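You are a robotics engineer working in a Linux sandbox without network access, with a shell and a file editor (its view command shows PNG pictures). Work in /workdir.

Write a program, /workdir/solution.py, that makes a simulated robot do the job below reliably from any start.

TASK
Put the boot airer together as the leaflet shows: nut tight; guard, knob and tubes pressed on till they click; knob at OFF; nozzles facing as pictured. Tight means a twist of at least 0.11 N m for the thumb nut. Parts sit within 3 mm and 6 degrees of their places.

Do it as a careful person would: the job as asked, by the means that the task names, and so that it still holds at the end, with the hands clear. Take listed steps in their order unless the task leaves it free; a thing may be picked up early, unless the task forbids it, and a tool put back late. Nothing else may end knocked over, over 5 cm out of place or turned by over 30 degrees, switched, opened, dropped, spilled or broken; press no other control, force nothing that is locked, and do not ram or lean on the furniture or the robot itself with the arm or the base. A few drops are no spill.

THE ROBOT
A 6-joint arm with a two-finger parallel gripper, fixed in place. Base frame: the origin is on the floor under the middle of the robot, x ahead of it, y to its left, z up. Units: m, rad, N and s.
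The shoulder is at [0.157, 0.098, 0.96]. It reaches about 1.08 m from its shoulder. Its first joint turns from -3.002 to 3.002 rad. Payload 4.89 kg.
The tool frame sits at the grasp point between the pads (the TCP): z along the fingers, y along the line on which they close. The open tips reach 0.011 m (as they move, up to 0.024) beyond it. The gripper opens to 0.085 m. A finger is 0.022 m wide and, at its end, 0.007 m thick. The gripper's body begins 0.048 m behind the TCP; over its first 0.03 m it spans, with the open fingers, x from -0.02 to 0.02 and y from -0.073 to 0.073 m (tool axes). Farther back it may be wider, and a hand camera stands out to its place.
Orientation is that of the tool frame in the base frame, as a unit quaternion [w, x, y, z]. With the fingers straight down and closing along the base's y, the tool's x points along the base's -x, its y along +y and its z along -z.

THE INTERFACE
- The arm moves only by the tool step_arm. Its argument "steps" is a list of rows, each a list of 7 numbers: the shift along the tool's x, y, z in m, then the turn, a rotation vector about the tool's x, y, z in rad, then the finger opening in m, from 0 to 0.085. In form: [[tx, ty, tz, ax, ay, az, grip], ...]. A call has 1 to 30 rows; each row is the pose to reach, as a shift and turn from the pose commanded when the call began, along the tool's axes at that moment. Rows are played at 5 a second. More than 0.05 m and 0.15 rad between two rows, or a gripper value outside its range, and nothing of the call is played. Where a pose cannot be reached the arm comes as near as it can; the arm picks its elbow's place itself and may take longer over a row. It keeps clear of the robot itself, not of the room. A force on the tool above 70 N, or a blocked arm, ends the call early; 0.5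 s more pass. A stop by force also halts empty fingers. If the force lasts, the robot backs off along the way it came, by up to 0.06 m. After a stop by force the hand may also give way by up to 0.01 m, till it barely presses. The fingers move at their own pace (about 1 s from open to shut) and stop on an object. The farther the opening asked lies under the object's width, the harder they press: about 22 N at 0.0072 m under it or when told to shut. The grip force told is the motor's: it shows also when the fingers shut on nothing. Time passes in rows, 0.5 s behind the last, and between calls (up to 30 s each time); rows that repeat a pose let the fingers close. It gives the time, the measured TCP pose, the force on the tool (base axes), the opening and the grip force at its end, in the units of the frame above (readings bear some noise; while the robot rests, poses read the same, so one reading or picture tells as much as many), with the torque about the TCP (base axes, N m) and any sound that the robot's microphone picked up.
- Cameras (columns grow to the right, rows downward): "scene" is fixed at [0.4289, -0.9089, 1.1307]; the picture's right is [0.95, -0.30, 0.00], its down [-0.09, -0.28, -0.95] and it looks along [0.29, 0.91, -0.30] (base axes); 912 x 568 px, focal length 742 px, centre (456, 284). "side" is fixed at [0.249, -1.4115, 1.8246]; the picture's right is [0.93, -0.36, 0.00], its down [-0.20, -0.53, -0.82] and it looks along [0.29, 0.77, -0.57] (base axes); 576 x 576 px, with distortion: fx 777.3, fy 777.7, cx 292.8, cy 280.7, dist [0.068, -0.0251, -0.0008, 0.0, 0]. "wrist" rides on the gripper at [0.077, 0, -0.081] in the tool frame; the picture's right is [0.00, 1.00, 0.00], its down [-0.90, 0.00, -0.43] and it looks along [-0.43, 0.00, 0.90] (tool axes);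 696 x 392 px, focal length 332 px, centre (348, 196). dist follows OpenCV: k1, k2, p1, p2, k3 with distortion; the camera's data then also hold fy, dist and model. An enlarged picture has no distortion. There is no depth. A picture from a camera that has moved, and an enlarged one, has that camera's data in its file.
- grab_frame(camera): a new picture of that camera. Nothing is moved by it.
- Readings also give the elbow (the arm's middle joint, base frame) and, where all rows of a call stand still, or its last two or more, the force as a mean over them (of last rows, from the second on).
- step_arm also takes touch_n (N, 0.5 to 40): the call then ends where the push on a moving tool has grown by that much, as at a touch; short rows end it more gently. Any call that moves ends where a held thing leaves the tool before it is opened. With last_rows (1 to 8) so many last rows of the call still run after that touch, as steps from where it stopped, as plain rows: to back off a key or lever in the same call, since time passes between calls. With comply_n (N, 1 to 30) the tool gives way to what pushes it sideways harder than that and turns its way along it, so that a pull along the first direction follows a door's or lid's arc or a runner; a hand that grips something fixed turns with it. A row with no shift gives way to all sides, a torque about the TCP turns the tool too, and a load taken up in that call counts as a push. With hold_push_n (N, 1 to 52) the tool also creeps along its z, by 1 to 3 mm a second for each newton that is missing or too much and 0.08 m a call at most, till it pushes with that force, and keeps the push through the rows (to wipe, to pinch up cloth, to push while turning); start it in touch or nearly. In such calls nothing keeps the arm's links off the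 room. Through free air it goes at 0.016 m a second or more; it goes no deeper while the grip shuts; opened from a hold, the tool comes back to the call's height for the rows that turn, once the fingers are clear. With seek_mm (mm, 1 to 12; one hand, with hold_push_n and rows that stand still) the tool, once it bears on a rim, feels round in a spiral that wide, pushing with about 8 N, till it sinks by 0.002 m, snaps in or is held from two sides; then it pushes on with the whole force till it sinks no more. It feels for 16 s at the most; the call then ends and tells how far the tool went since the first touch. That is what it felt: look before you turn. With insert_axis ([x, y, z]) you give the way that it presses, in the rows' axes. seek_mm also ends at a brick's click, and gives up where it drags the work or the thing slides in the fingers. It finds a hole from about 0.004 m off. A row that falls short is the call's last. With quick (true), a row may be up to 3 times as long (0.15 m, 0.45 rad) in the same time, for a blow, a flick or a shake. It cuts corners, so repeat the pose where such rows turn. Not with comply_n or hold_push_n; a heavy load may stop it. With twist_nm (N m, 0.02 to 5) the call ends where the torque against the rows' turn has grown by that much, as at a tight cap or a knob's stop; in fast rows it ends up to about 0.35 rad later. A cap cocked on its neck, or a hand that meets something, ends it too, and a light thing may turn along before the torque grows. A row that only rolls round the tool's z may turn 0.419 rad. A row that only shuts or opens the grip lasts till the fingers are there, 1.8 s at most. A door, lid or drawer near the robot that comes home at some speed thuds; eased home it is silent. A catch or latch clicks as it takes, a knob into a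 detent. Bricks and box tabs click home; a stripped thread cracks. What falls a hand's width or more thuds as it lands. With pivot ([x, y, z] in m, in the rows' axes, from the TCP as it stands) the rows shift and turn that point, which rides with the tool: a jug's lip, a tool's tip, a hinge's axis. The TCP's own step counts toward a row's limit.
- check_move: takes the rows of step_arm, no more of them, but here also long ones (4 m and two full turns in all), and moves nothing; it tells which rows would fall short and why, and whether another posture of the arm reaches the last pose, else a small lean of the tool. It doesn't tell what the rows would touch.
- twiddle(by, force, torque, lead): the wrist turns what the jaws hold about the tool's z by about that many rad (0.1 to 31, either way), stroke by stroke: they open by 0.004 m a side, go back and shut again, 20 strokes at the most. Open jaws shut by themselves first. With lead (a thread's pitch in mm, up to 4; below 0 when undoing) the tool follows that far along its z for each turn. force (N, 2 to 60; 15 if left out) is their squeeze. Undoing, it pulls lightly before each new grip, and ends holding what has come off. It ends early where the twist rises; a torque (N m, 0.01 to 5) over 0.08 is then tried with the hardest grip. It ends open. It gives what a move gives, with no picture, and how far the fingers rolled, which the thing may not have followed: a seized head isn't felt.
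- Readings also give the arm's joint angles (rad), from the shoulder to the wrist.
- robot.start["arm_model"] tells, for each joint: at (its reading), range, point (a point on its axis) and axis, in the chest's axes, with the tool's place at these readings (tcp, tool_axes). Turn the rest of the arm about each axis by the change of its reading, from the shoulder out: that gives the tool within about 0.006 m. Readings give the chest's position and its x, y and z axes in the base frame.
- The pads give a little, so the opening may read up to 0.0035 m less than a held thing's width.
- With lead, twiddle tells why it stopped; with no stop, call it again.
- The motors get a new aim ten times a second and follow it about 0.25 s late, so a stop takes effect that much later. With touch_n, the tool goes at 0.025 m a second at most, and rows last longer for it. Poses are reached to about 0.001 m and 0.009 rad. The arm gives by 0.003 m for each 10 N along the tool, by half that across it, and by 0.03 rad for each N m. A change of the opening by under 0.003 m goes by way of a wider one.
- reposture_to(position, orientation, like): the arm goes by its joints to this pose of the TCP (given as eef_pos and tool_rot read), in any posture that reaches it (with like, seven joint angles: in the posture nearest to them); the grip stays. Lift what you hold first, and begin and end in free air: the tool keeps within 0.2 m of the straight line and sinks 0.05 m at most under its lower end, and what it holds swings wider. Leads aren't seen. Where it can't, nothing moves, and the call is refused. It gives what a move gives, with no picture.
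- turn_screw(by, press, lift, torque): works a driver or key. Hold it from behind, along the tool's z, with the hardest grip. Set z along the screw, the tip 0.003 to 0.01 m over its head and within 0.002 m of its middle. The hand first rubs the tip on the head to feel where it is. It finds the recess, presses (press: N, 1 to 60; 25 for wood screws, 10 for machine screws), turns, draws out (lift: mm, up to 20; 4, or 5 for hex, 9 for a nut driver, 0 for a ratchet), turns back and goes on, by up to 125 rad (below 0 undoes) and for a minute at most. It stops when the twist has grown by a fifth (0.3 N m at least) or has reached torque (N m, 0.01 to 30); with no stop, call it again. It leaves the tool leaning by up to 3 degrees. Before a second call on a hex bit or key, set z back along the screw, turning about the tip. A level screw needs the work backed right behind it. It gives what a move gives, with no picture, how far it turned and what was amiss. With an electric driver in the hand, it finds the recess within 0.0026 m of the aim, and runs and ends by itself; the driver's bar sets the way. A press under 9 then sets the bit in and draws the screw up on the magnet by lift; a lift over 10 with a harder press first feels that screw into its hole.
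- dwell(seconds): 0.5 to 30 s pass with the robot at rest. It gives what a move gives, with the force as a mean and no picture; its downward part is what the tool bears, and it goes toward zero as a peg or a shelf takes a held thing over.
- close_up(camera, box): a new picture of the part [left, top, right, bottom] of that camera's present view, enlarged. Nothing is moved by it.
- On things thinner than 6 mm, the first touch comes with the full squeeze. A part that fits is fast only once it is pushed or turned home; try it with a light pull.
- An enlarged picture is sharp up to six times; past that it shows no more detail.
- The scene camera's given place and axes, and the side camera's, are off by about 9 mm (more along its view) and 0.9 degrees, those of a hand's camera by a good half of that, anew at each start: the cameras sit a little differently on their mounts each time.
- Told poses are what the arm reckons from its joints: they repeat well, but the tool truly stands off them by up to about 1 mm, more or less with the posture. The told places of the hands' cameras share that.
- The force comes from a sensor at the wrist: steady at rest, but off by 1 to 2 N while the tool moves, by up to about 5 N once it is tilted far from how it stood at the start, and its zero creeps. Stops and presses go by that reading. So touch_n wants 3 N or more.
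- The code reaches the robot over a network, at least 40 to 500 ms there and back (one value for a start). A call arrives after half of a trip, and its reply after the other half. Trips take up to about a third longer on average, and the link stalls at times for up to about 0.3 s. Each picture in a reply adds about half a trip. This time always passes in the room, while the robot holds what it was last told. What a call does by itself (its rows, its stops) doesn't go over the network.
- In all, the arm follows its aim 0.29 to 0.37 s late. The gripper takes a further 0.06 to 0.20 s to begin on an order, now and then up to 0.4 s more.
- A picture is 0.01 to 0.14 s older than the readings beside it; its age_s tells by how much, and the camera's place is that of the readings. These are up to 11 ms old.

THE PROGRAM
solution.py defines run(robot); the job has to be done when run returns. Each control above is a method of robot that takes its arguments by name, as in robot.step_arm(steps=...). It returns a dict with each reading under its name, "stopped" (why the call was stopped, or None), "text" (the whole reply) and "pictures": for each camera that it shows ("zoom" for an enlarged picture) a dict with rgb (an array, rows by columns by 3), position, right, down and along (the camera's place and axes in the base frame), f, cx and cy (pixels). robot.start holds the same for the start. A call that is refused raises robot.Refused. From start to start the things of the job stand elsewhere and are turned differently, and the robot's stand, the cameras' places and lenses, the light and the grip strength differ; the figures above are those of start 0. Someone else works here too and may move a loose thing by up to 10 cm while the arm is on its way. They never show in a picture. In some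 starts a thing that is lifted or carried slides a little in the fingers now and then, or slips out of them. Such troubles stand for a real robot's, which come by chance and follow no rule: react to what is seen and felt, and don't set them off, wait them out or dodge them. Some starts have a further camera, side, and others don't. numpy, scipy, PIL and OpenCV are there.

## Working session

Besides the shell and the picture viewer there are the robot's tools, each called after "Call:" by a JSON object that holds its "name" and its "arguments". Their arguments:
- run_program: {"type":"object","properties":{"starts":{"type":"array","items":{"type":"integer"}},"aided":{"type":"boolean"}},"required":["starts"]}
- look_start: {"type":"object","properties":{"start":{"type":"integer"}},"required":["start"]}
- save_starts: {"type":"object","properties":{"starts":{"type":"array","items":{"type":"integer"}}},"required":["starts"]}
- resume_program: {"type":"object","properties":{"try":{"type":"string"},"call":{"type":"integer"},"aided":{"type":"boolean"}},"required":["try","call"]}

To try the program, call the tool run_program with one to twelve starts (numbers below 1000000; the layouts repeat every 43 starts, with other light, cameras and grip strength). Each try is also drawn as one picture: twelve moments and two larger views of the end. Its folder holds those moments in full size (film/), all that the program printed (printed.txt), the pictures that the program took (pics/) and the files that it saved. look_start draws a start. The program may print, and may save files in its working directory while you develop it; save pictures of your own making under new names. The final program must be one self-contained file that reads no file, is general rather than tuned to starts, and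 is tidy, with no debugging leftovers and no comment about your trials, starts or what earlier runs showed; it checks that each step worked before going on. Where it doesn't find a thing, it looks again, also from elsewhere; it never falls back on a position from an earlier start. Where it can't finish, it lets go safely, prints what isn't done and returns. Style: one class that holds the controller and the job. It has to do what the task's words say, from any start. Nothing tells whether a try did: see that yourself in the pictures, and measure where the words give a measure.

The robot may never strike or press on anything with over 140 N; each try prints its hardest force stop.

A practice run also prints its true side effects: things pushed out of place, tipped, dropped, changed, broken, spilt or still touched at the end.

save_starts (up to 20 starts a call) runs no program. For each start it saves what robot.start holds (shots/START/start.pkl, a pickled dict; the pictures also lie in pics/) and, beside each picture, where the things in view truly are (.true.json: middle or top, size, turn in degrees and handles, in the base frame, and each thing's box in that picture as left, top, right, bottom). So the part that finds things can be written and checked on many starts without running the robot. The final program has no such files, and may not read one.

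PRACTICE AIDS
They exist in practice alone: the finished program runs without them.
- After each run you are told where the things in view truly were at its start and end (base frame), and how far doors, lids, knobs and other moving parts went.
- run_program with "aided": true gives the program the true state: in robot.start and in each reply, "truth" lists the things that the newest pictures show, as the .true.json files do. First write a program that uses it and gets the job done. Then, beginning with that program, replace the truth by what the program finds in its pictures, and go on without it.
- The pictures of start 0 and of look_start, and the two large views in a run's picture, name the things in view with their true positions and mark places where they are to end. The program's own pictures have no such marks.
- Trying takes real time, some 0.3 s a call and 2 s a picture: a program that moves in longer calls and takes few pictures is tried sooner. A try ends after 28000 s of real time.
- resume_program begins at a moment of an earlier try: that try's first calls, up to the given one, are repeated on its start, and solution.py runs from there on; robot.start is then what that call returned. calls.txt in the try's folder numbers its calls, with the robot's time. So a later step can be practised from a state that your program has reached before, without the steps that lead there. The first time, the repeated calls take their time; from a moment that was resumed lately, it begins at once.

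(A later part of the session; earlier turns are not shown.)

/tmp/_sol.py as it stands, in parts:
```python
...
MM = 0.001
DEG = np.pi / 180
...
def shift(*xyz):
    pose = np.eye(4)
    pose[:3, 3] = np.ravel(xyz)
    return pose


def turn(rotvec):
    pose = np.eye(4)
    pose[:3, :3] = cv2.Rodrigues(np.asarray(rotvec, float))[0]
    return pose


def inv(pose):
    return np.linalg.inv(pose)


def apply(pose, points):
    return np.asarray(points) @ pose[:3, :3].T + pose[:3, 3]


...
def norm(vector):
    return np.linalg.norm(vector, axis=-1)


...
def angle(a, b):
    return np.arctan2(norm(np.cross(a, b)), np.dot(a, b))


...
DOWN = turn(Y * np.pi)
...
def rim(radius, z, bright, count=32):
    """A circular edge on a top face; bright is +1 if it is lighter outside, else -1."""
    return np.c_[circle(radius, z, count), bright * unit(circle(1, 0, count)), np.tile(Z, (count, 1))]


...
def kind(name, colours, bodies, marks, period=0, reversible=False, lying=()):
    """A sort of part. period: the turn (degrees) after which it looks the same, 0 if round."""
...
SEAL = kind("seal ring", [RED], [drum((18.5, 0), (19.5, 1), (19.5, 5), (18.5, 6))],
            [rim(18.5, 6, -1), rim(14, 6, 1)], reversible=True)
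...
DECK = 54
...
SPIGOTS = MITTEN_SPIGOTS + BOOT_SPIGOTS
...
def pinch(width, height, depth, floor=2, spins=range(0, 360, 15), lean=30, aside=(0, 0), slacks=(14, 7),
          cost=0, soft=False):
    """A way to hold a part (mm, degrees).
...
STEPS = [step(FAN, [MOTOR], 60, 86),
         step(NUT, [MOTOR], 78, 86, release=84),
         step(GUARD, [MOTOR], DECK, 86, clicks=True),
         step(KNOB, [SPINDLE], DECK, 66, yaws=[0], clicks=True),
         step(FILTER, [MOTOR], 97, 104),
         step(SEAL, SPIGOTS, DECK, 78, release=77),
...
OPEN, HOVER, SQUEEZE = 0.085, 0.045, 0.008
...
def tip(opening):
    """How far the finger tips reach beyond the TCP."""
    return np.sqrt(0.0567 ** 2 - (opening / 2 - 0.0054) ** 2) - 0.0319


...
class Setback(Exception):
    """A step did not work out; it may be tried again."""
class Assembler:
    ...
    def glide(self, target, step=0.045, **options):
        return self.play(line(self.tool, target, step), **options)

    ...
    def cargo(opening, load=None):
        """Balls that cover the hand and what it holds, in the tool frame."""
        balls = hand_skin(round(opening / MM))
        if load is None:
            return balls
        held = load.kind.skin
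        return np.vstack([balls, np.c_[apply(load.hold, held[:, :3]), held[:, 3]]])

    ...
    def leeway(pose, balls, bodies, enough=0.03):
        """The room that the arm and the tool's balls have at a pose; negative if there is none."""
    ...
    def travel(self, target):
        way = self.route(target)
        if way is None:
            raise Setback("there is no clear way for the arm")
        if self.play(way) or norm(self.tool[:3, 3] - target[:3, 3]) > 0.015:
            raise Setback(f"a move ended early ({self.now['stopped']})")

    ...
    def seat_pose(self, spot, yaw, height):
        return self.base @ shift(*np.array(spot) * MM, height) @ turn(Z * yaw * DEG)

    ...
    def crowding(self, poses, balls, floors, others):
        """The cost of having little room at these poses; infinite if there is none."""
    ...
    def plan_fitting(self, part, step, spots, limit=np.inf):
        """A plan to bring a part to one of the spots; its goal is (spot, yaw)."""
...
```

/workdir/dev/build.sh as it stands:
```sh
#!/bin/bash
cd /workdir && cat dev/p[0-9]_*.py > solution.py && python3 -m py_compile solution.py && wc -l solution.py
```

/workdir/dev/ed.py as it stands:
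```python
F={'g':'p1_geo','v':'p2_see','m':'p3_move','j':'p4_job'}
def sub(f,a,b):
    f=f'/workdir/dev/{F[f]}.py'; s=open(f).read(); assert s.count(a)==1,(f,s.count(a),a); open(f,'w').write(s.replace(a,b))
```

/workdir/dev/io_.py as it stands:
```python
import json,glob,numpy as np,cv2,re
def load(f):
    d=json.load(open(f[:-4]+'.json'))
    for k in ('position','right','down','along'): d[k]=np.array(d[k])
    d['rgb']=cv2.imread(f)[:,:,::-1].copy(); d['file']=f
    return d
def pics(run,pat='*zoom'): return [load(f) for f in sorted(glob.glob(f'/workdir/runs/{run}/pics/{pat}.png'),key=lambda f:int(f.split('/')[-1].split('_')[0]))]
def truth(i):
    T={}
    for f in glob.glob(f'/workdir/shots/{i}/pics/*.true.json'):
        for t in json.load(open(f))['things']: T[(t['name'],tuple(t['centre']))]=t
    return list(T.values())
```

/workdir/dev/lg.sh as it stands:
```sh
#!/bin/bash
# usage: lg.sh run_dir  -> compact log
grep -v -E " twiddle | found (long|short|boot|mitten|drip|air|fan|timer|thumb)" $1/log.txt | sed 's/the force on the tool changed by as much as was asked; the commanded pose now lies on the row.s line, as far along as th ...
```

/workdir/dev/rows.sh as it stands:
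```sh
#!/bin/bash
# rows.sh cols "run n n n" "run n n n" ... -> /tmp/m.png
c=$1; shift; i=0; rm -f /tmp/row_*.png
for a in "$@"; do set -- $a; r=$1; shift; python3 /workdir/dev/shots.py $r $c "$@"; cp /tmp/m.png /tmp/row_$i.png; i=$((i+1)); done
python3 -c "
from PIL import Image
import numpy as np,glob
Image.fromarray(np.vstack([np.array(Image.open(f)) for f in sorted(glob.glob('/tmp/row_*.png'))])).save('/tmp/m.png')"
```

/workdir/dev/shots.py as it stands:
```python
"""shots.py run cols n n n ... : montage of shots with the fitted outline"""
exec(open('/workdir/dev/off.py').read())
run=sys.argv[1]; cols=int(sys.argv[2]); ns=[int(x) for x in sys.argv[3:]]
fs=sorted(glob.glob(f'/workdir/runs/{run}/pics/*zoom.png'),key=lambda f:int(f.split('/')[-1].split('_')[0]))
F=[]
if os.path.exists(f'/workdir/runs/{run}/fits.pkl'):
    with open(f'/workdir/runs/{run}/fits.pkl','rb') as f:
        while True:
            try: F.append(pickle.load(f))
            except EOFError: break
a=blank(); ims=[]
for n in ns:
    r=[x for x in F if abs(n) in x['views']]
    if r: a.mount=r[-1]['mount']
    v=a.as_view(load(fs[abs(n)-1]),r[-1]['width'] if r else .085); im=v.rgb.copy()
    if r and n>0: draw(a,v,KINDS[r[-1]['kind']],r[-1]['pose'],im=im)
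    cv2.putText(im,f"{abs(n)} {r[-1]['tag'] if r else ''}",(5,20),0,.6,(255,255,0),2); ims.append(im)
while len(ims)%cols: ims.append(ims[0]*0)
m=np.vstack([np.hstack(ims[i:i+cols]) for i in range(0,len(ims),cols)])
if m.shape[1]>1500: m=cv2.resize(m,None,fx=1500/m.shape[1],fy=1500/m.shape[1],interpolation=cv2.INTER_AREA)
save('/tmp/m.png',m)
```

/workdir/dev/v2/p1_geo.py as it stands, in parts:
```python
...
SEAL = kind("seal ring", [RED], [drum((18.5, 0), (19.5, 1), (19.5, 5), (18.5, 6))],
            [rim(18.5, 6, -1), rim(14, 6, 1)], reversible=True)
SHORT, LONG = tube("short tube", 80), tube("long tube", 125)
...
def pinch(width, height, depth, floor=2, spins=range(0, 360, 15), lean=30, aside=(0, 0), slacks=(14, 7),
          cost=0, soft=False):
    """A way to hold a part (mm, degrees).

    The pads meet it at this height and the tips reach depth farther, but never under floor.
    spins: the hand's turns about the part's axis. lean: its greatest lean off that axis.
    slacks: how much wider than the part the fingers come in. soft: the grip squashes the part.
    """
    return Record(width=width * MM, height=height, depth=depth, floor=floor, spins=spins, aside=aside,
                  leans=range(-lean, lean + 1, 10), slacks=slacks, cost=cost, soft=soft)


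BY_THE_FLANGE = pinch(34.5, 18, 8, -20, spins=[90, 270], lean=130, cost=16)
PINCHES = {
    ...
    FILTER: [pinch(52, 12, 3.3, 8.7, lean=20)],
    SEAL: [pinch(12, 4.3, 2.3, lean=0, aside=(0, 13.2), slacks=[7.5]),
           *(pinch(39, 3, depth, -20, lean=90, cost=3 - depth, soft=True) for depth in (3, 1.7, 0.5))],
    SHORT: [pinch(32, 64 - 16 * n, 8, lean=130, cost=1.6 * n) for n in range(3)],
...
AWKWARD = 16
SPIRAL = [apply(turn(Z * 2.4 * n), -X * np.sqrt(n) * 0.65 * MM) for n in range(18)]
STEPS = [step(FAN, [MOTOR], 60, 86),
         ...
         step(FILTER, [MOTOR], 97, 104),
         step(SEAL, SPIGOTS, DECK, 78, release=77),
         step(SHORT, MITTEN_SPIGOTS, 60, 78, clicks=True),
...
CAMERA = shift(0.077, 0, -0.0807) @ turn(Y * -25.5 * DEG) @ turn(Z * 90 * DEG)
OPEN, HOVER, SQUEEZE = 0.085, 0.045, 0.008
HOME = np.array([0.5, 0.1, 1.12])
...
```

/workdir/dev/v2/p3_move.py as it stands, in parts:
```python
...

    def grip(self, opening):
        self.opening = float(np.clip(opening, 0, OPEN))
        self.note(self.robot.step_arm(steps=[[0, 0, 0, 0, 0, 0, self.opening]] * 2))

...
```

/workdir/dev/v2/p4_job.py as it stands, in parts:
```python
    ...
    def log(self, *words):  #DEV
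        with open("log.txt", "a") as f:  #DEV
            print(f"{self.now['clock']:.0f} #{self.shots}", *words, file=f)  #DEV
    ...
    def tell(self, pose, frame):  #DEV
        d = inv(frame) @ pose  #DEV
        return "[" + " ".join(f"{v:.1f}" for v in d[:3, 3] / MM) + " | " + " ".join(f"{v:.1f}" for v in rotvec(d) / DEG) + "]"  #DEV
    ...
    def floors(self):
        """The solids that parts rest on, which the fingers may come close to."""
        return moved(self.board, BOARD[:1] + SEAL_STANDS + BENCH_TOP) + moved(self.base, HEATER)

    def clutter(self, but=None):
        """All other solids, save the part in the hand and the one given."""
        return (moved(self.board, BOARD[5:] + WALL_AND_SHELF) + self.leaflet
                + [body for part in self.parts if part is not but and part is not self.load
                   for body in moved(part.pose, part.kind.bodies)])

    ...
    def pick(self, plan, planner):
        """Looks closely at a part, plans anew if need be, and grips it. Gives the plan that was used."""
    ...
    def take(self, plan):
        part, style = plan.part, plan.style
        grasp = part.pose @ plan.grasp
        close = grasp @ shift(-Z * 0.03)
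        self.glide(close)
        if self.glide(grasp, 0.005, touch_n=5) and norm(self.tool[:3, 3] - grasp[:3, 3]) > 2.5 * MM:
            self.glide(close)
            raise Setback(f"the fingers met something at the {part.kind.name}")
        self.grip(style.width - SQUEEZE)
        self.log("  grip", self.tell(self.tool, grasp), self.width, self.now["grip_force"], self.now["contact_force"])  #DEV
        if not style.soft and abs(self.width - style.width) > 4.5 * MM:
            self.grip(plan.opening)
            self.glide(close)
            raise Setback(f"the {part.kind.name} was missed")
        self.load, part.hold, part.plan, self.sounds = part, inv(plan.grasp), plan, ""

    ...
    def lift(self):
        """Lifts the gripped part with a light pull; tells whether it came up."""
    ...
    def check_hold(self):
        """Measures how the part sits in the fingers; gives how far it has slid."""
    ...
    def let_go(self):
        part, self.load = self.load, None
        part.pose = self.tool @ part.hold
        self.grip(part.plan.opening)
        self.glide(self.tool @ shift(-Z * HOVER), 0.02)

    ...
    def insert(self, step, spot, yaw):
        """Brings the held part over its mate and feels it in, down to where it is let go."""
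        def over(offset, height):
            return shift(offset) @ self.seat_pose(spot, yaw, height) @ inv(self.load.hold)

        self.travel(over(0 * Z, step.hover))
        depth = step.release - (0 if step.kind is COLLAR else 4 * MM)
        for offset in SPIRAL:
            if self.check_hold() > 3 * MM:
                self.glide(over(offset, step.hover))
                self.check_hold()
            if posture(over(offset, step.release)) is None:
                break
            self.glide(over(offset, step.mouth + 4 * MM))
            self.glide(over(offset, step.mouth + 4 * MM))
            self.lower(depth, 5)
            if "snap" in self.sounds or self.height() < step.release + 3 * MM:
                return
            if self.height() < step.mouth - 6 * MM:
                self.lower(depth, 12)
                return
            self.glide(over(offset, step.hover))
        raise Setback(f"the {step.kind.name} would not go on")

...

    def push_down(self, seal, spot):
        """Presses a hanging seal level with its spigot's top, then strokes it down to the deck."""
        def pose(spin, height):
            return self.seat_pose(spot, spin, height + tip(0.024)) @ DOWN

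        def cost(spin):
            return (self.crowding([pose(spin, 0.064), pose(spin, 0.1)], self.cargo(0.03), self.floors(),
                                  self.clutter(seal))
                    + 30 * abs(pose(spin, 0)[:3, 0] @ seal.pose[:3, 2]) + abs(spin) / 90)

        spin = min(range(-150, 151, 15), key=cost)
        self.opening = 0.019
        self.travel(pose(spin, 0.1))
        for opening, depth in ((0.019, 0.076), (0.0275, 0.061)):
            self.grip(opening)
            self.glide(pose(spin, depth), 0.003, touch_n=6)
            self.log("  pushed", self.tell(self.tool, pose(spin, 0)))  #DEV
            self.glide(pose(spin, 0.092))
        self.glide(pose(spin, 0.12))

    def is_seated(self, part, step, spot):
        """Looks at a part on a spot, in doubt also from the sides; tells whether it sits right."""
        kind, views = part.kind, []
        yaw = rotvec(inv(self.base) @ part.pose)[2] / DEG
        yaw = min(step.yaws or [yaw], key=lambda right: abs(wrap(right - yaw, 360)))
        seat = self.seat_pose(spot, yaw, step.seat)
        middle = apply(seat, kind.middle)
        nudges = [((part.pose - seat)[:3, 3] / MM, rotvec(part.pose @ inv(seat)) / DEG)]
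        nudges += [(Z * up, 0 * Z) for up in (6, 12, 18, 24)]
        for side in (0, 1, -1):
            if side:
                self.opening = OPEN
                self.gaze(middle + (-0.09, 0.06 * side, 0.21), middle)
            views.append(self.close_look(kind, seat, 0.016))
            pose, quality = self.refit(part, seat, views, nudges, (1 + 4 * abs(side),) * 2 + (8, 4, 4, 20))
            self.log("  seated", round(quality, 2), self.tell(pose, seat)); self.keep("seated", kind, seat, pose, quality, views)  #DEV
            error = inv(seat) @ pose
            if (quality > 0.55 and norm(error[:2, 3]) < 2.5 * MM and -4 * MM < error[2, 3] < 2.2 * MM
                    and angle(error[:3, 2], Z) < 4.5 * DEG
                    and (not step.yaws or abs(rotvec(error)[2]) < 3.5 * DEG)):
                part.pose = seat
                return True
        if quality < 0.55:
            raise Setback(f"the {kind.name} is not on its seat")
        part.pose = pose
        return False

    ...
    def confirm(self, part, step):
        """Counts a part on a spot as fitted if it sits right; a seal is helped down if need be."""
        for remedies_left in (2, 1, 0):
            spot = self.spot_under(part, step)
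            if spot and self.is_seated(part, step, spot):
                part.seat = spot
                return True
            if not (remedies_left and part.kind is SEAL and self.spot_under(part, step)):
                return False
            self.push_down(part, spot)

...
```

View /tmp/m.png

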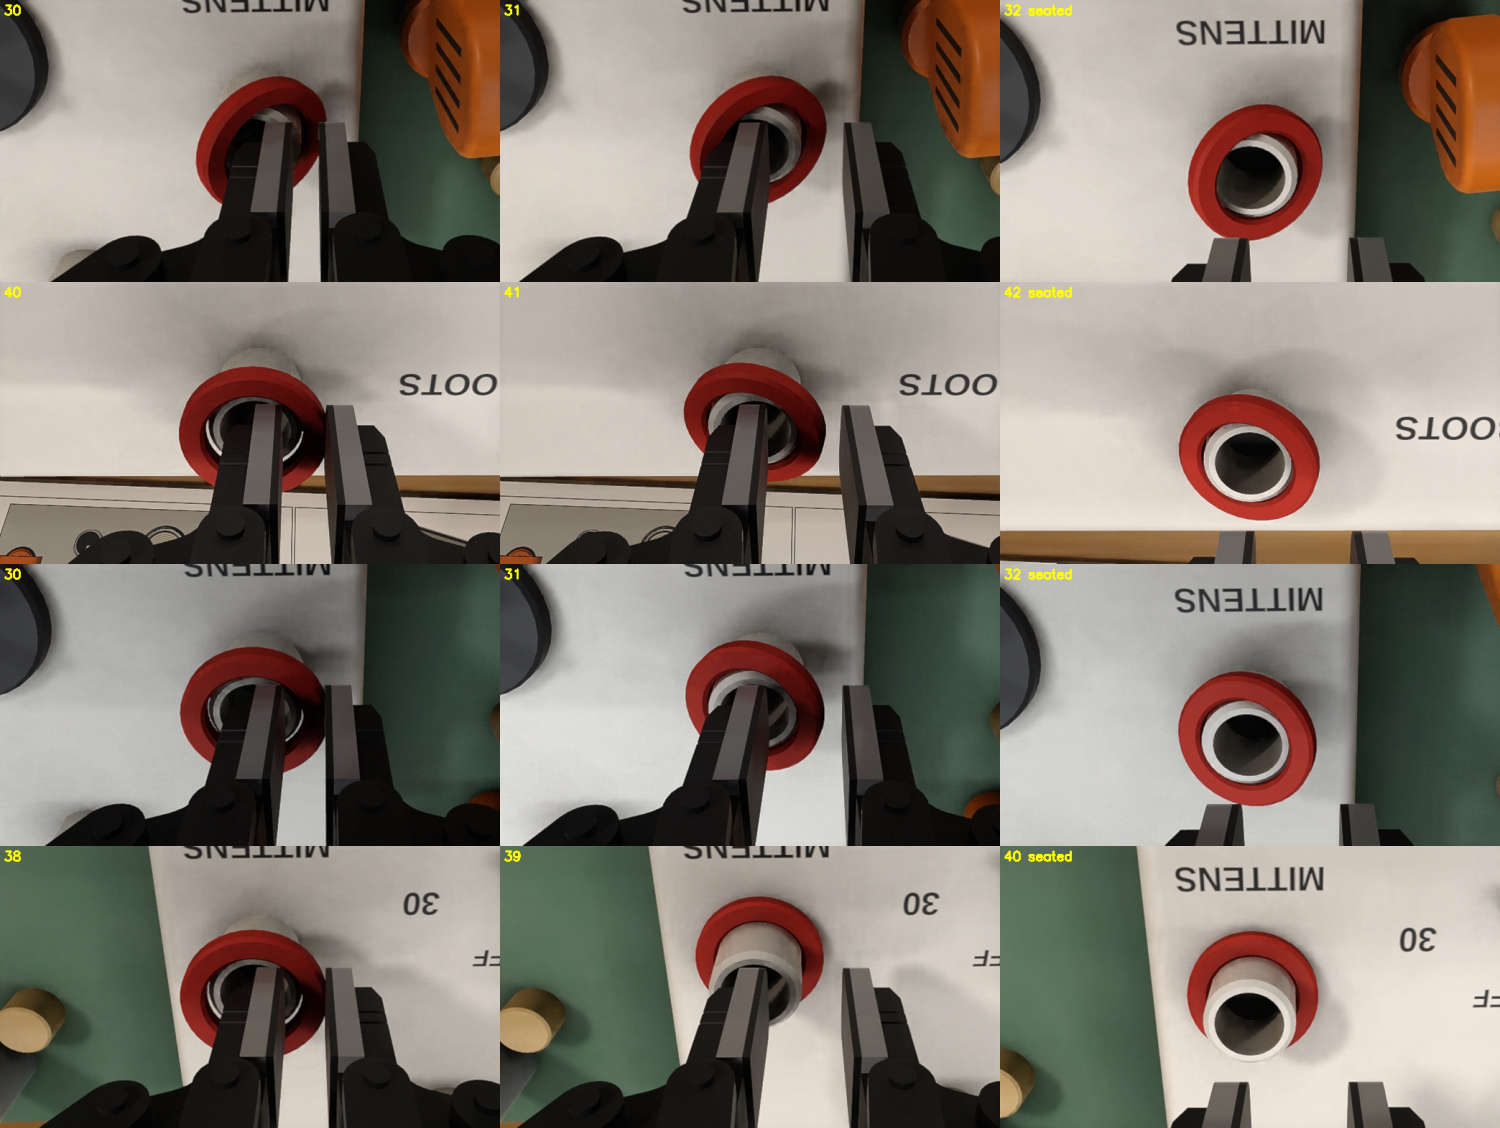

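```bash
cd /workdir; export OMP_NUM_THREADS=1; cat dev/off.py | head -30; cat > dev/cock.py <<'E'
import pickle,sys,numpy as np
def fits(run):
    F=[]
    with open(f'/workdir/runs/{run}/fits.pkl','rb') as f:
        while True:
            try: F.append(pickle.load(f))
            except EOFError: return F
for run in sys.argv[1:]:
    F=[f for f in fits(run) if f['kind']=='seal ring']
    for i,(a,b) in enumerate(zip(F,F[1:])):
        if a['tag']=='hold' and b['tag']=='seated' and b['quality']>.5:
            out=[]
            for c in F[i+1:]:
                if c['tag']!='seated': break
                if len(c['views'])==1:
                    n=a['tool'][:3,:3].T@c['pose'][:3,2]
                    out.append(f"q{c['quality']:.1f} tilt {np.degrees(np.arccos(abs(n[2]))):.0f} high at {np.degrees(np.arctan2(-n[0],-n[1])):.0f}" if abs(n[2])<.995 else 'ok')
            if out[0]!='ok': print(run,b['views'][0],' -> '.join(out))
E
python3 dev/cock.py 013_start{0,1,2,5,6,7,8,9,10,13,14,18} 015_start{1,2,5,14,7}
```

```text
import sys,os,pickle; sys.path.insert(0,'/workdir/dev')
from io_ import *
_src=''.join(open(f).read() for f in sorted(glob.glob('/workdir/dev/p[0-9]_*.py')))
open('/tmp/_sol.py','w').write(_src); exec(compile(_src,'/tmp/_sol.py','exec'))
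np.set_printoptions(precision=4, suppress=True, linewidth=170)
KINDS={k.name:k for k in (FAN,NUT,GUARD,FILTER,KNOB,SEAL,SHORT,LONG,COLLAR,BOOT,MITTEN)}
def blank():
    a=Assembler.__new__(Assembler); a.mount=np.eye(4); a.cast=np.ones(3,np.float32); a.parts=[]; a.log=lambda *x:None; a.load=None; return a
def setup(runs):
    a=blank(); V=[a.as_view(p,0.085) for r in runs for p in pics(r)]
    bs=[a.spot_base(v) for v in V]; print('spot',''.join('x' if b is not None else '.' for b in bs))
    a.base=[b for b in bs if b is not None][0]; ok=a.solve_mount(V); a.learn_cast(V); a.board=a.base.copy()
    print(ok,a.base[:3,3],rotvec(a.base),a.mount[:3,3],rotvec(a.mount),a.cast)
    return a,V
def ortho(a,V,z,res=0.001,xr=(-0.32,0.5),yr=(-0.65,0.65)):
    x=np.arange(*xr,res);y=np.arange(*yr,res); P=apply(a.base,np.stack([*np.meshgrid(x,y,indexing='ij'),np.full((len(x),len(y)),z)],-1))
    out=[]
    for v in V:
        q=a.project(v,P); m=1-cv2.dilate(a.outline_mask(v,v.fingers,v.tool),np.ones((5,5),np.uint8))
        ok=a.framed(v,q)&(a.sample(m,q)>0); im=a.sample(v.rgb,q).astype(np.float32); im[~ok]=np.nan; out.append(im)
    return np.nan_to_num(np.nanmean(out,0)).astype(np.uint8)
def save(f,im): cv2.imwrite(f,np.ascontiguousarray(im[:,:,::-1]))
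import io,contextlib,time
STARTS=[0,1,2,3,4,6,7,12,13,17,18,19]
def quiet(s,run='011'):
    with contextlib.redirect_stdout(io.StringIO()): return setup([f'{run}_start{s}'])
def draw(a,v,k,P,hiders=[],im=None,sc=1,col=(0,255,0)):
    if im is None: im=cv2.resize(v.rgb,None,fx=sc,fy=sc,interpolation=cv2.INTER_CUBIC)
    p,n,m,_=a.contour(v,k,P,hiders)
    for q,mm in zip((a.project(v,p)+.5)*sc-.5,m): cv2.circle(im,tuple((q*16).round().astype(int)),20,(255,0,255) if mm else col,-1,cv2.LINE_AA,4)
013_start0 59 q0.9 tilt 22 high at 98 -> ok
013_start1 226 q0.8 tilt 25 high at 91 -> ok
013_start1 233 q0.9 tilt 24 high at 10 -> ok
013_start5 41 q0.9 tilt 21 high at -0 -> q0.9 tilt 25 high at -0 -> q0.9 tilt 27 high at -3 -> q0.9 tilt 25 high at -6 -> q0.8 tilt 35 high at -2 -> q0.3 tilt 37 high at -15
013_start5 120 q1.0 tilt 20 high at -38 -> ok
013_start6 61 q0.8 tilt 22 high at 170 -> ok
013_start7 44 q0.9 tilt 19 high at 26 -> ok
013_start7 59 q0.9 tilt 18 high at 122 -> ok
013_start9 42 q0.8 tilt 19 high at 119 -> ok
013_start10 40 q0.9 tilt 19 high at 86 -> ok
013_start10 51 q0.8 tilt 21 high at 77 -> ok
013_start14 41 q0.9 tilt 28 high at 2 -> q0.9 tilt 24 high at 4 -> q0.8 tilt 35 high at 8 -> q0.8 tilt 36 high at 8 -> q0.4 tilt 36 high at 3
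013_start14 79 q0.7 tilt 36 high at -167 -> q0.8 tilt 34 high at -170 -> q0.8 tilt 29 high at -173 -> q0.8 tilt 29 high at -173 -> q0.8 tilt 27 high at -171 -> q0.8 tilt 25 high at -172
013_start14 102 q0.5 tilt 21 high at -177 -> q0.3 tilt 33 high at -175
013_start18 46 q1.0 tilt 15 high at -72 -> ok
015_start1 32 q0.8 tilt 28 high at 177
015_start2 42 q0.9 tilt 16 high at 29
015_start5 32 q1.0 tilt 15 high at -6
015_start5 48 q0.9 tilt 21 high at 16
```

```bash
cd /workdir; for s in 0 1 2 5 6 7 8 9 10 13 14 18; do awk -v s=$s '/ plan /{p=$4" "$5} /  grip/{g=$1; n++} /left the tool|thud/{print "start",s,p,"t",$1,"after grip",$1-g,$2,($0~/thud/?"thud":"")} END{print "  start",s,"picks",n}' runs/013_start$s/log.txt; done; for s in 0 1 2 5 6 7 8 9 10 13 14 18; do awk -v s=$s '/ plan /{p=$4" "$5} /  hold/{x=$5; sub(/\[/,"",x); if (x*x+$7*$7>9 || $10*$10>36 || $4<0.5) print s,p,$0}' runs/013_start$s/log.txt | head -5; done
```

```text
start 0 thumb nut t 108 after grip 2 #23 
start 0 boot nozzle t 803 after grip 3 #112 
  start 0 picks 22
start 1 seal ring t 1238 after grip 237 #212 thud
  start 1 picks 14
  start 2 picks 11
  start 5 picks 9
start 6 seal ring t 511 after grip 8 #60 
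  start 6 picks 21
  start 7 picks 19
start 8 seal ring t 520 after grip 5 #68 thud
start 8 seal ring t 520 after grip 5 #68 
  start 8 picks 10
  start 9 picks 19
  start 10 picks 19
  start 13 picks 19
start 14 seal ring t 786 after grip 10 #101 
start 14 seal ring t 888 after grip 6 #119 
start 14 seal ring t 888 after grip 6 #119 
start 14 seal ring t 1598 after grip 10 #234 
  start 14 picks 16
  start 18 picks 20
0 fan wheel 84 #19   hold 0.81 [-0.5 0.1 3.4 | -0.1 0.1 2.9] 0.0476
0 thumb nut 167 #37   hold 0.44 [-3.6 1.7 19.2 | 1.0 -11.7 0.3] 0.0256
0 thumb nut 169 #38   hold 0.68 [-6.3 -9.1 -19.5 | -10.3 20.6 -4.9] 0.0256
0 mitten nozzle 714 #99   hold 0.89 [2.3 -0.3 3.6 | -1.2 -4.4 0.2] 0.0504
0 mitten nozzle 748 #104   hold 0.95 [0.2 0.0 5.3 | -0.1 -0.2 0.3] 0.0179
1 seal ring 832 #137   hold 0.74 [7.0 1.1 -5.2 | 1.4 -10.3 -0.0] 0.0115
1 seal ring 1011 #169   hold 0.73 [6.4 2.4 -5.1 | 3.6 -9.0 0.1] 0.0115
5 seal ring 640 #82   hold 0.42 [-1.3 2.3 2.2 | 2.2 2.7 0.5] 0.0097
5 seal ring 646 #83   hold 0.52 [-1.4 2.8 3.4 | 5.7 1.1 -6.4] 0.0097
5 seal ring 648 #84   hold 0.62 [2.9 2.4 -3.2 | 7.3 -0.3 -1.5] 0.0097
6 thumb nut 178 #35   hold 0.53 [-2.6 1.6 -2.3 | 3.4 13.6 -0.1] 0.0232
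6 thumb nut 180 #36   hold 0.64 [3.2 -1.8 3.6 | -3.6 -13.5 -0.1] 0.0232
6 short tube 582 #71   hold 0.69 [-0.9 -0.3 3.5 | -0.5 0.7 -0.0] 0.0325
13 short tube 465 #56   hold 0.75 [-1.3 0.2 3.1 | 0.1 0.2 0.0] 0.032
14 fan wheel 90 #19   hold 0.83 [-0.5 -0.3 3.4 | -0.5 -0.2 2.2] 0.0476
```

```bash
cd /workdir; grep -c "not where it was" runs/01[2-5]_*/log.txt | grep -v ":0"; for s in 0 6 8 10 18; do echo == $s; dev/lg.sh runs/013_start$s | grep -v "found seal" | grep -B5 -E "SETBACK" | grep -v "^--" | head -14 | cut -c1-150; done
```

```text
== 0
97 #22   inspect 0.9 [1.5 -2.3 -1.1 | -7.6 -11.1 0.1] [-266.9 9.2 -6.9 | -9.7 -23.5 -10.3]
97 #22 plan thumb nut 2.4 (0, 345.0, 20, 38) ((-40, 40), 15)
101 #23   inspect 0.91 [0.6 0.7 1.5 | 3.2 -3.9 -0.0] [-266.7 9.9 -5.3 | -4.0 -29.5 -26.2]
106 #23   grip [0.6 -0.8 -0.4 | 0.2 -0.2 0.2] 0.026 19.9 [0.5, -0.4, 0.7]
108 #23     stopped in row 8: the held thing left the tool None [0.2, -0.5, -0.2]
108 #23 SETBACK the thumb nut slipped from the fingers
787 #110 plan boot nozzle 13.9 (2, 90.0, 110, 75) aside
792 #111   inspect 0.82 [0.6 -0.7 0.0 | 0.3 -0.1 -0.2] [-251.0 477.6 8.5 | 25.7 -117.9 -108.9]
792 #111 plan boot nozzle 13.9 (2, 90.0, 110, 75) aside
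794 #112   inspect 0.8 [-0.0 -0.1 -0.0 | 0.1 0.2 -0.5] [-250.9 477.5 8.4 | 26.5 -118.0 -109.0]
800 #112   grip [-0.1 -0.2 0.1 | -0.1 0.1 -0.3] 0.0612 21.5 [0.3, 0.4, 0.4]
802 #112 SETBACK the boot nozzle slipped from the fingers
== 6
99 #20 plan thumb nut 0.4 (0, 0.0, 0, 38) ((-40, 40), 0)
103 #21   inspect 0.92 [-2.2 0.4 0.1 | 0.6 12.5 0.1] [-28.5 259.7 1.1 | 0.8 0.2 -45.9]
103 #21 plan thumb nut 0.0 (0, 0.0, 0, 38) ((-40, 40), 0)
106 #22   inspect 0.89 [-0.1 -0.7 0.1 | -0.7 0.6 -0.0] [-28.6 258.9 0.1 | -0.7 0.6 0.0]
112 #22   grip [0.1 0.3 -0.1 | 0.6 -0.1 0.1] 0.0152 0.0 [-0.4, 0.6, 0.1]
115 #22 SETBACK the thumb nut was missed
== 8
46 #16 plan fan wheel 0.0 (0, 0.0, 0, 61) ((-40, 40), 0)
66 #17   inspect 0.95 [0.1 -0.4 -2.2 | 0.2 0.5 0.6] [-146.8 134.5 -2.2 | 0.2 0.5 -0.0]
66 #17 plan fan wheel 0.0 (0, 0.0, 0, 61) ((-40, 40), 0)
68 #18   inspect 0.5 [-0.1 0.1 -2.0 | 0.2 0.6 -0.0] [-146.8 134.5 -2.0 | 0.2 0.6 -0.0]
74 #18   grip [-0.2 0.2 -0.3 | -0.0 0.0 0.0] 0.0394 0.1 [0.2, 0.0, 0.2]
76 #18 SETBACK the fan wheel was missed
508 #67   inspect 0.94 [-0.2 -0.1 -0.5 | -0.5 -0.1 -0.0] [-212.1 309.8 7.5 | -0.5 -0.1 0.7]
508 #67 plan seal ring 0.0 (0, 0.0, 0, 20) ((50, 62), 0)
510 #68   inspect 0.92 [-0.3 0.3 0.1 | -0.3 0.4 -0.0] [-212.4 310.1 8.1 | -0.3 0.4 0.7]
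515 #68   grip [0.4 -0.3 -0.4 | -0.3 0.4 0.2] 0.0117 17.1 [0.3, -0.4, 0.3]
520 #68     stopped in row 11: the held thing left the tool thud [2.2, -2.9, 0.0]
520 #68 SETBACK a move ended early (stopped in row 11: the held thing left the tool)
549 #78 SETBACK a seal ring was not found
582 #88 SETBACK a seal ring was not found
== 10
646 #77 plan drip collar 0.6 (0, 180.0, 0, 72) ((50, -62), 180)
652 #78   inspect 0.89 [0.5 -0.5 1.3 | -0.2 -0.5 0.0] [-211.3 474.8 -4.0 | -8.1 -7.8 -89.3]
652 #78 plan drip collar 0.6 (0, 180.0, 0, 72) ((50, -62), 180)
654 #79   inspect 0.47 [-0.0 0.0 -0.0 | -0.0 0.0 -0.0] [-211.3 474.8 -4.0 | -8.1 -7.8 -89.3]
659 #79     stopped in row 8: touch None [0.2, -0.6, -0.8]
660 #79 SETBACK the fingers met something at the drip collar
== 18
738 #86   lower 5 True [-19.4 -127.7 139.0 | -0.1 -0.1 90.2] 0.0179
739 #87   hold 0.98 [0.2 0.3 0.2 | -0.1 -0.3 -0.2] 0.0179
745 #87     stopped in row 10: touch None [0.9, 0.2, 1.5]
745 #87   lower 5 True [-19.9 -127.0 122.5 | 0.1 0.3 89.9] 0.0179
748 #88   seated 0.99 [-0.1 -0.1 0.4 | -0.0 1.1 0.1]
748 #88 SETBACK a mitten nozzle was not found
781 #98 SETBACK a mitten nozzle was not found
```

```bash
cd /workdir; export OMP_NUM_THREADS=1; dev/rows.sh 4 "013_start6 21 22 -35 -36" "013_start8 17 18 -74 -75" "013_start0 -36 -37 -38 -39"
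```

```text
(no output)
```

View /tmp/m.png

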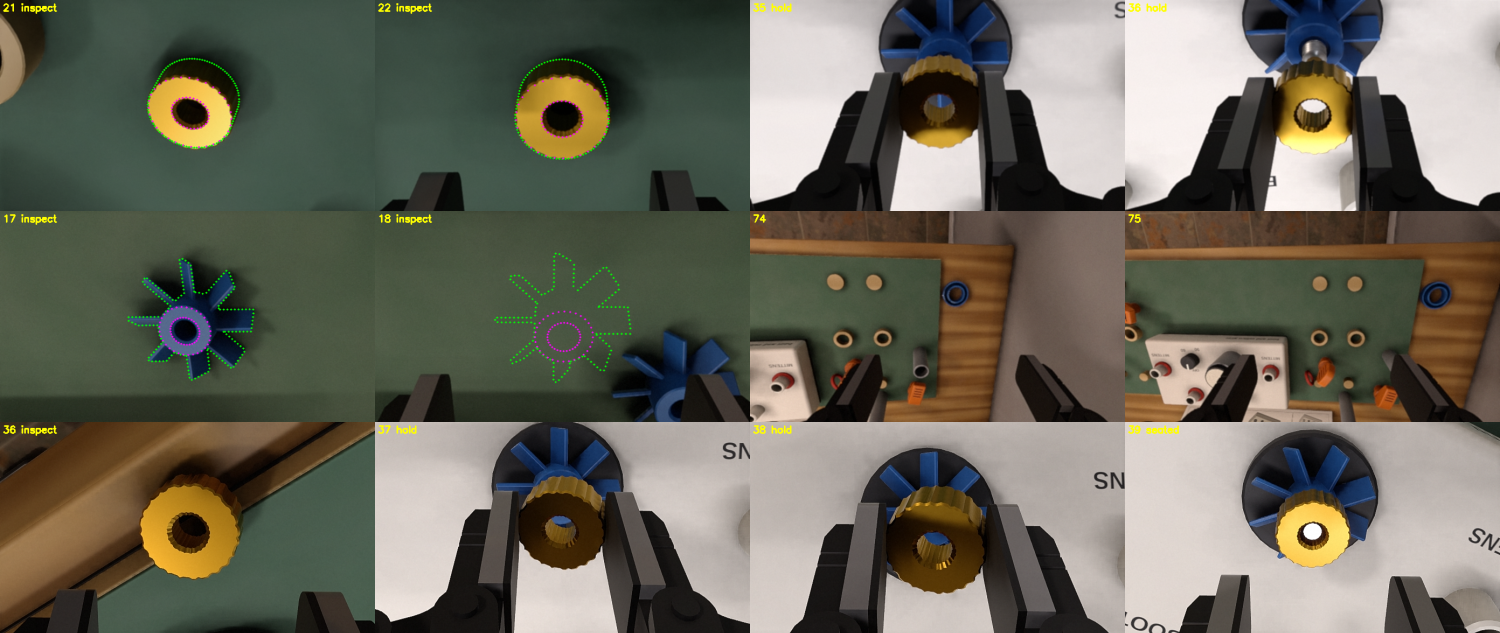

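```bash
cd /workdir; export OMP_NUM_THREADS=1
cat > /tmp/e.py <<'E'
exec(open('/workdir/dev/ed.py').read())
sub('g','''          cost=0, soft=False):''','''          cost=0, squeeze=8, spare=0, soft=False):''')
sub('g','''    slacks: how much wider than the part the fingers come in. soft: the grip squashes the part.
''','''    slacks, squeeze: how much wider than the part the fingers come in, and how much narrower they shut.
    spare: if given, the tips feel for the ground and stay this far over it. soft: the part squashes.
''')
sub('g','''slacks=slacks, cost=cost, soft=soft)''','''slacks=slacks, cost=cost, squeeze=squeeze * MM,
                  spare=spare * MM, soft=soft)''')
sub('g','''BY_THE_FLANGE = ''','''BY_THE_WALL = pinch(12, 4.3, 1.8, lean=0, aside=(0, 13.2), slacks=[7.5], squeeze=5, spare=2.5)
BY_THE_FLANGE = ''')
sub('g','''[pinch(12, 4.3, 2.3, lean=0, aside=(0, 13.2), slacks=[7.5]),
           *(pinch(39, 3, depth, -20, lean=90, cost=3 - depth, soft=True)''','''[BY_THE_WALL,
           *(pinch(39, 3, depth, -20, lean=90, cost=3 - depth, squeeze=13, soft=True)''')
sub('g','''rim(14, 6, 1)], reversible=True)''','''rim(14, 6, 1)], reversible=True, lying=[90, 60, -60, 30, -30])''')
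sub('g','OPEN, HOVER, SQUEEZE = 0.085, 0.045, 0.008','OPEN, HOVER = 0.085, 0.045')
sub('g','step(SEAL, SPIGOTS, DECK, 78, release=77)','step(SEAL, SPIGOTS, DECK, 78, release=75.5)')
sub('g','''SPIRAL = ''','''HANGING = [(Z * 18.5, apply(turn(Z * a * DEG), X * 28)) for a in range(0, 360, 45)]
SPIRAL = ''')
sub('j','''        if self.glide(grasp, 0.005, touch_n=5) and norm(self.tool[:3, 3] - grasp[:3, 3]) > 2.5 * MM:
            self.glide(close)
            raise Setback(f"the fingers met something at the {part.kind.name}")
        self.grip(style.width - SQUEEZE)
''','''        touched = self.glide(grasp @ shift(Z * 3 * style.spare), 0.004 if style.spare else 0.005, touch_n=5)
        beyond = touched * ((inv(grasp) @ self.tool)[2, 3] - style.spare)
        if beyond < -2.5 * MM:
            self.glide(close)
            raise Setback(f"the fingers met something at the {part.kind.name}")
        if style.spare:
            self.settle(grasp @ shift(Z * beyond))
        self.grip(style.width - style.squeeze)
''')
sub('j','''            self.glide(over(offset, step.mouth + 4 * MM))
            self.glide(over(offset, step.mouth + 4 * MM))
''','''            self.settle(over(offset, step.mouth + 4 * MM))
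''')
sub('m','''    def grip(self''','''    def settle(self, target):
        """Moves to a pose, then makes up for what the arm fell short of it."""
        for _ in range(2):
            self.glide(target)

    def grip(self''')
s=open('/workdir/dev/p4_job.py').read()
a=s.index('    def push_down'); b=s.index('    def is_seated')
s=s[:a]+'''    def unhook(self, seal, spot):
        """Frees a seal that rides on its spigot's rim: one finger levels it, the other centres it."""
        high = (inv(self.base) @ seal.pose)[:2, 2] * -np.sign(seal.pose[2, 2])
        self.opening = 0.036

        def pose(aside, height, flip):
            return (self.seat_pose(spot, np.arctan2(-high[0], high[1]) / DEG, 0)
                    @ shift(0, (15.3 + aside) * MM, height * MM) @ turn(X * 14 * DEG)
                    @ shift(0, -self.opening / 2, tip(self.opening)) @ turn(Z * flip) @ DOWN)

        flips = [flip for flip in (0, np.pi)
                 if self.leeway(pose(0, 85, flip), self.cargo(self.opening), self.clutter(seal)) > 0]
        if flips:
            flip = min(flips, key=lambda flip: angle(pose(0, 0, flip)[:3, 1], Y))
            self.travel(pose(-5, 104, flip))
            for aside, height in ((-5, 84.7), (0.5, 84.7), (0.5, 81)):
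                self.glide(pose(aside, height, flip), 0.002, touch_n=4)
                self.log("  unhook", self.tell(self.tool, pose(aside, height, flip)))  #DEV
            self.glide(pose(0.5, 104, flip))

    def push_down(self, seal, spot):
        """Presses a hanging seal level with its spigot's top, then strokes it down to the deck."""
        def pose(spin, height):
            return self.seat_pose(spot, spin, height + tip(0.024)) @ DOWN

        def cost(spin):
            return (self.crowding([pose(spin, 0.064), pose(spin, 0.1)], self.cargo(0.03), self.floors(),
                                  self.clutter(seal))
                    + 30 * abs(pose(spin, 0)[:3, 0] @ seal.pose[:3, 2]) + abs(spin) / 90)

        if apply(inv(self.base) @ seal.pose, SEAL.points)[:, 2].max() > 0.082:
            self.unhook(seal, spot)
        spin = min(range(-150, 151, 15), key=cost)
        self.opening = 0.019
        self.travel(pose(spin, 0.1))
        for opening, depth in ((0.019, 0.076), (0.0275, 0.061)):
            self.grip(opening)
            self.glide(pose(spin, depth), 0.003, touch_n=6)
            self.log("  pushed", self.tell(self.tool, pose(spin, 0)))  #DEV
            on_the_rim = self.tool[2, 3] > pose(spin, 0.082)[2, 3]
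            self.glide(pose(spin, 0.092))
            if on_the_rim:
                break
        self.glide(pose(spin, 0.12))

'''+s[b:]
open('/workdir/dev/p4_job.py','w').write(s)
sub('j','''        nudges += [(Z * up, 0 * Z) for up in (6, 12, 18, 24)]
''','''        nudges += [(Z * up, 0 * Z) for up in (6, 12, 18, 24)] + HANGING * (kind is SEAL)
''')
sub('j','for remedies_left in (2, 1, 0):','for remedies_left in (3, 2, 1, 0):')
E
python3 /tmp/e.py; bash dev/build.sh
cat > dev/hook.py <<'E'
def hook(self):
    # deliberately hang rings on the rim, then test the remedy
    step=[s for s in STEPS if s.kind is SEAL][0]
    for n,(part,spot) in enumerate(zip([p for p in self.parts if p.kind is SEAL],SPIGOTS)):
      try:
        planner=lambda: self.plan_fitting(part,step,[spot])
        plan=self.pick(planner(),planner); spot,yaw=plan.goal
        self.lift()
        off=apply(turn(Z*np.random.uniform(0,6.3)),X*[1.5,2.5,3.5,5][n]*MM)
        over=lambda h: shift(off)@self.seat_pose(spot,yaw,h*MM)@inv(part.hold)
        self.travel(over(92))
        self.check_hold()
        self.settle(over(79)); self.log("  lower", 0, 0, self.tell(self.tool @ self.load.hold, self.base), self.width)
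        self.let_go()
        self.confirm(part,step)
      except Setback as e:
        self.log("SETBACK",e); self.load=None
    raise Setback("hook end")
E
```

```text
1530 solution.py
```

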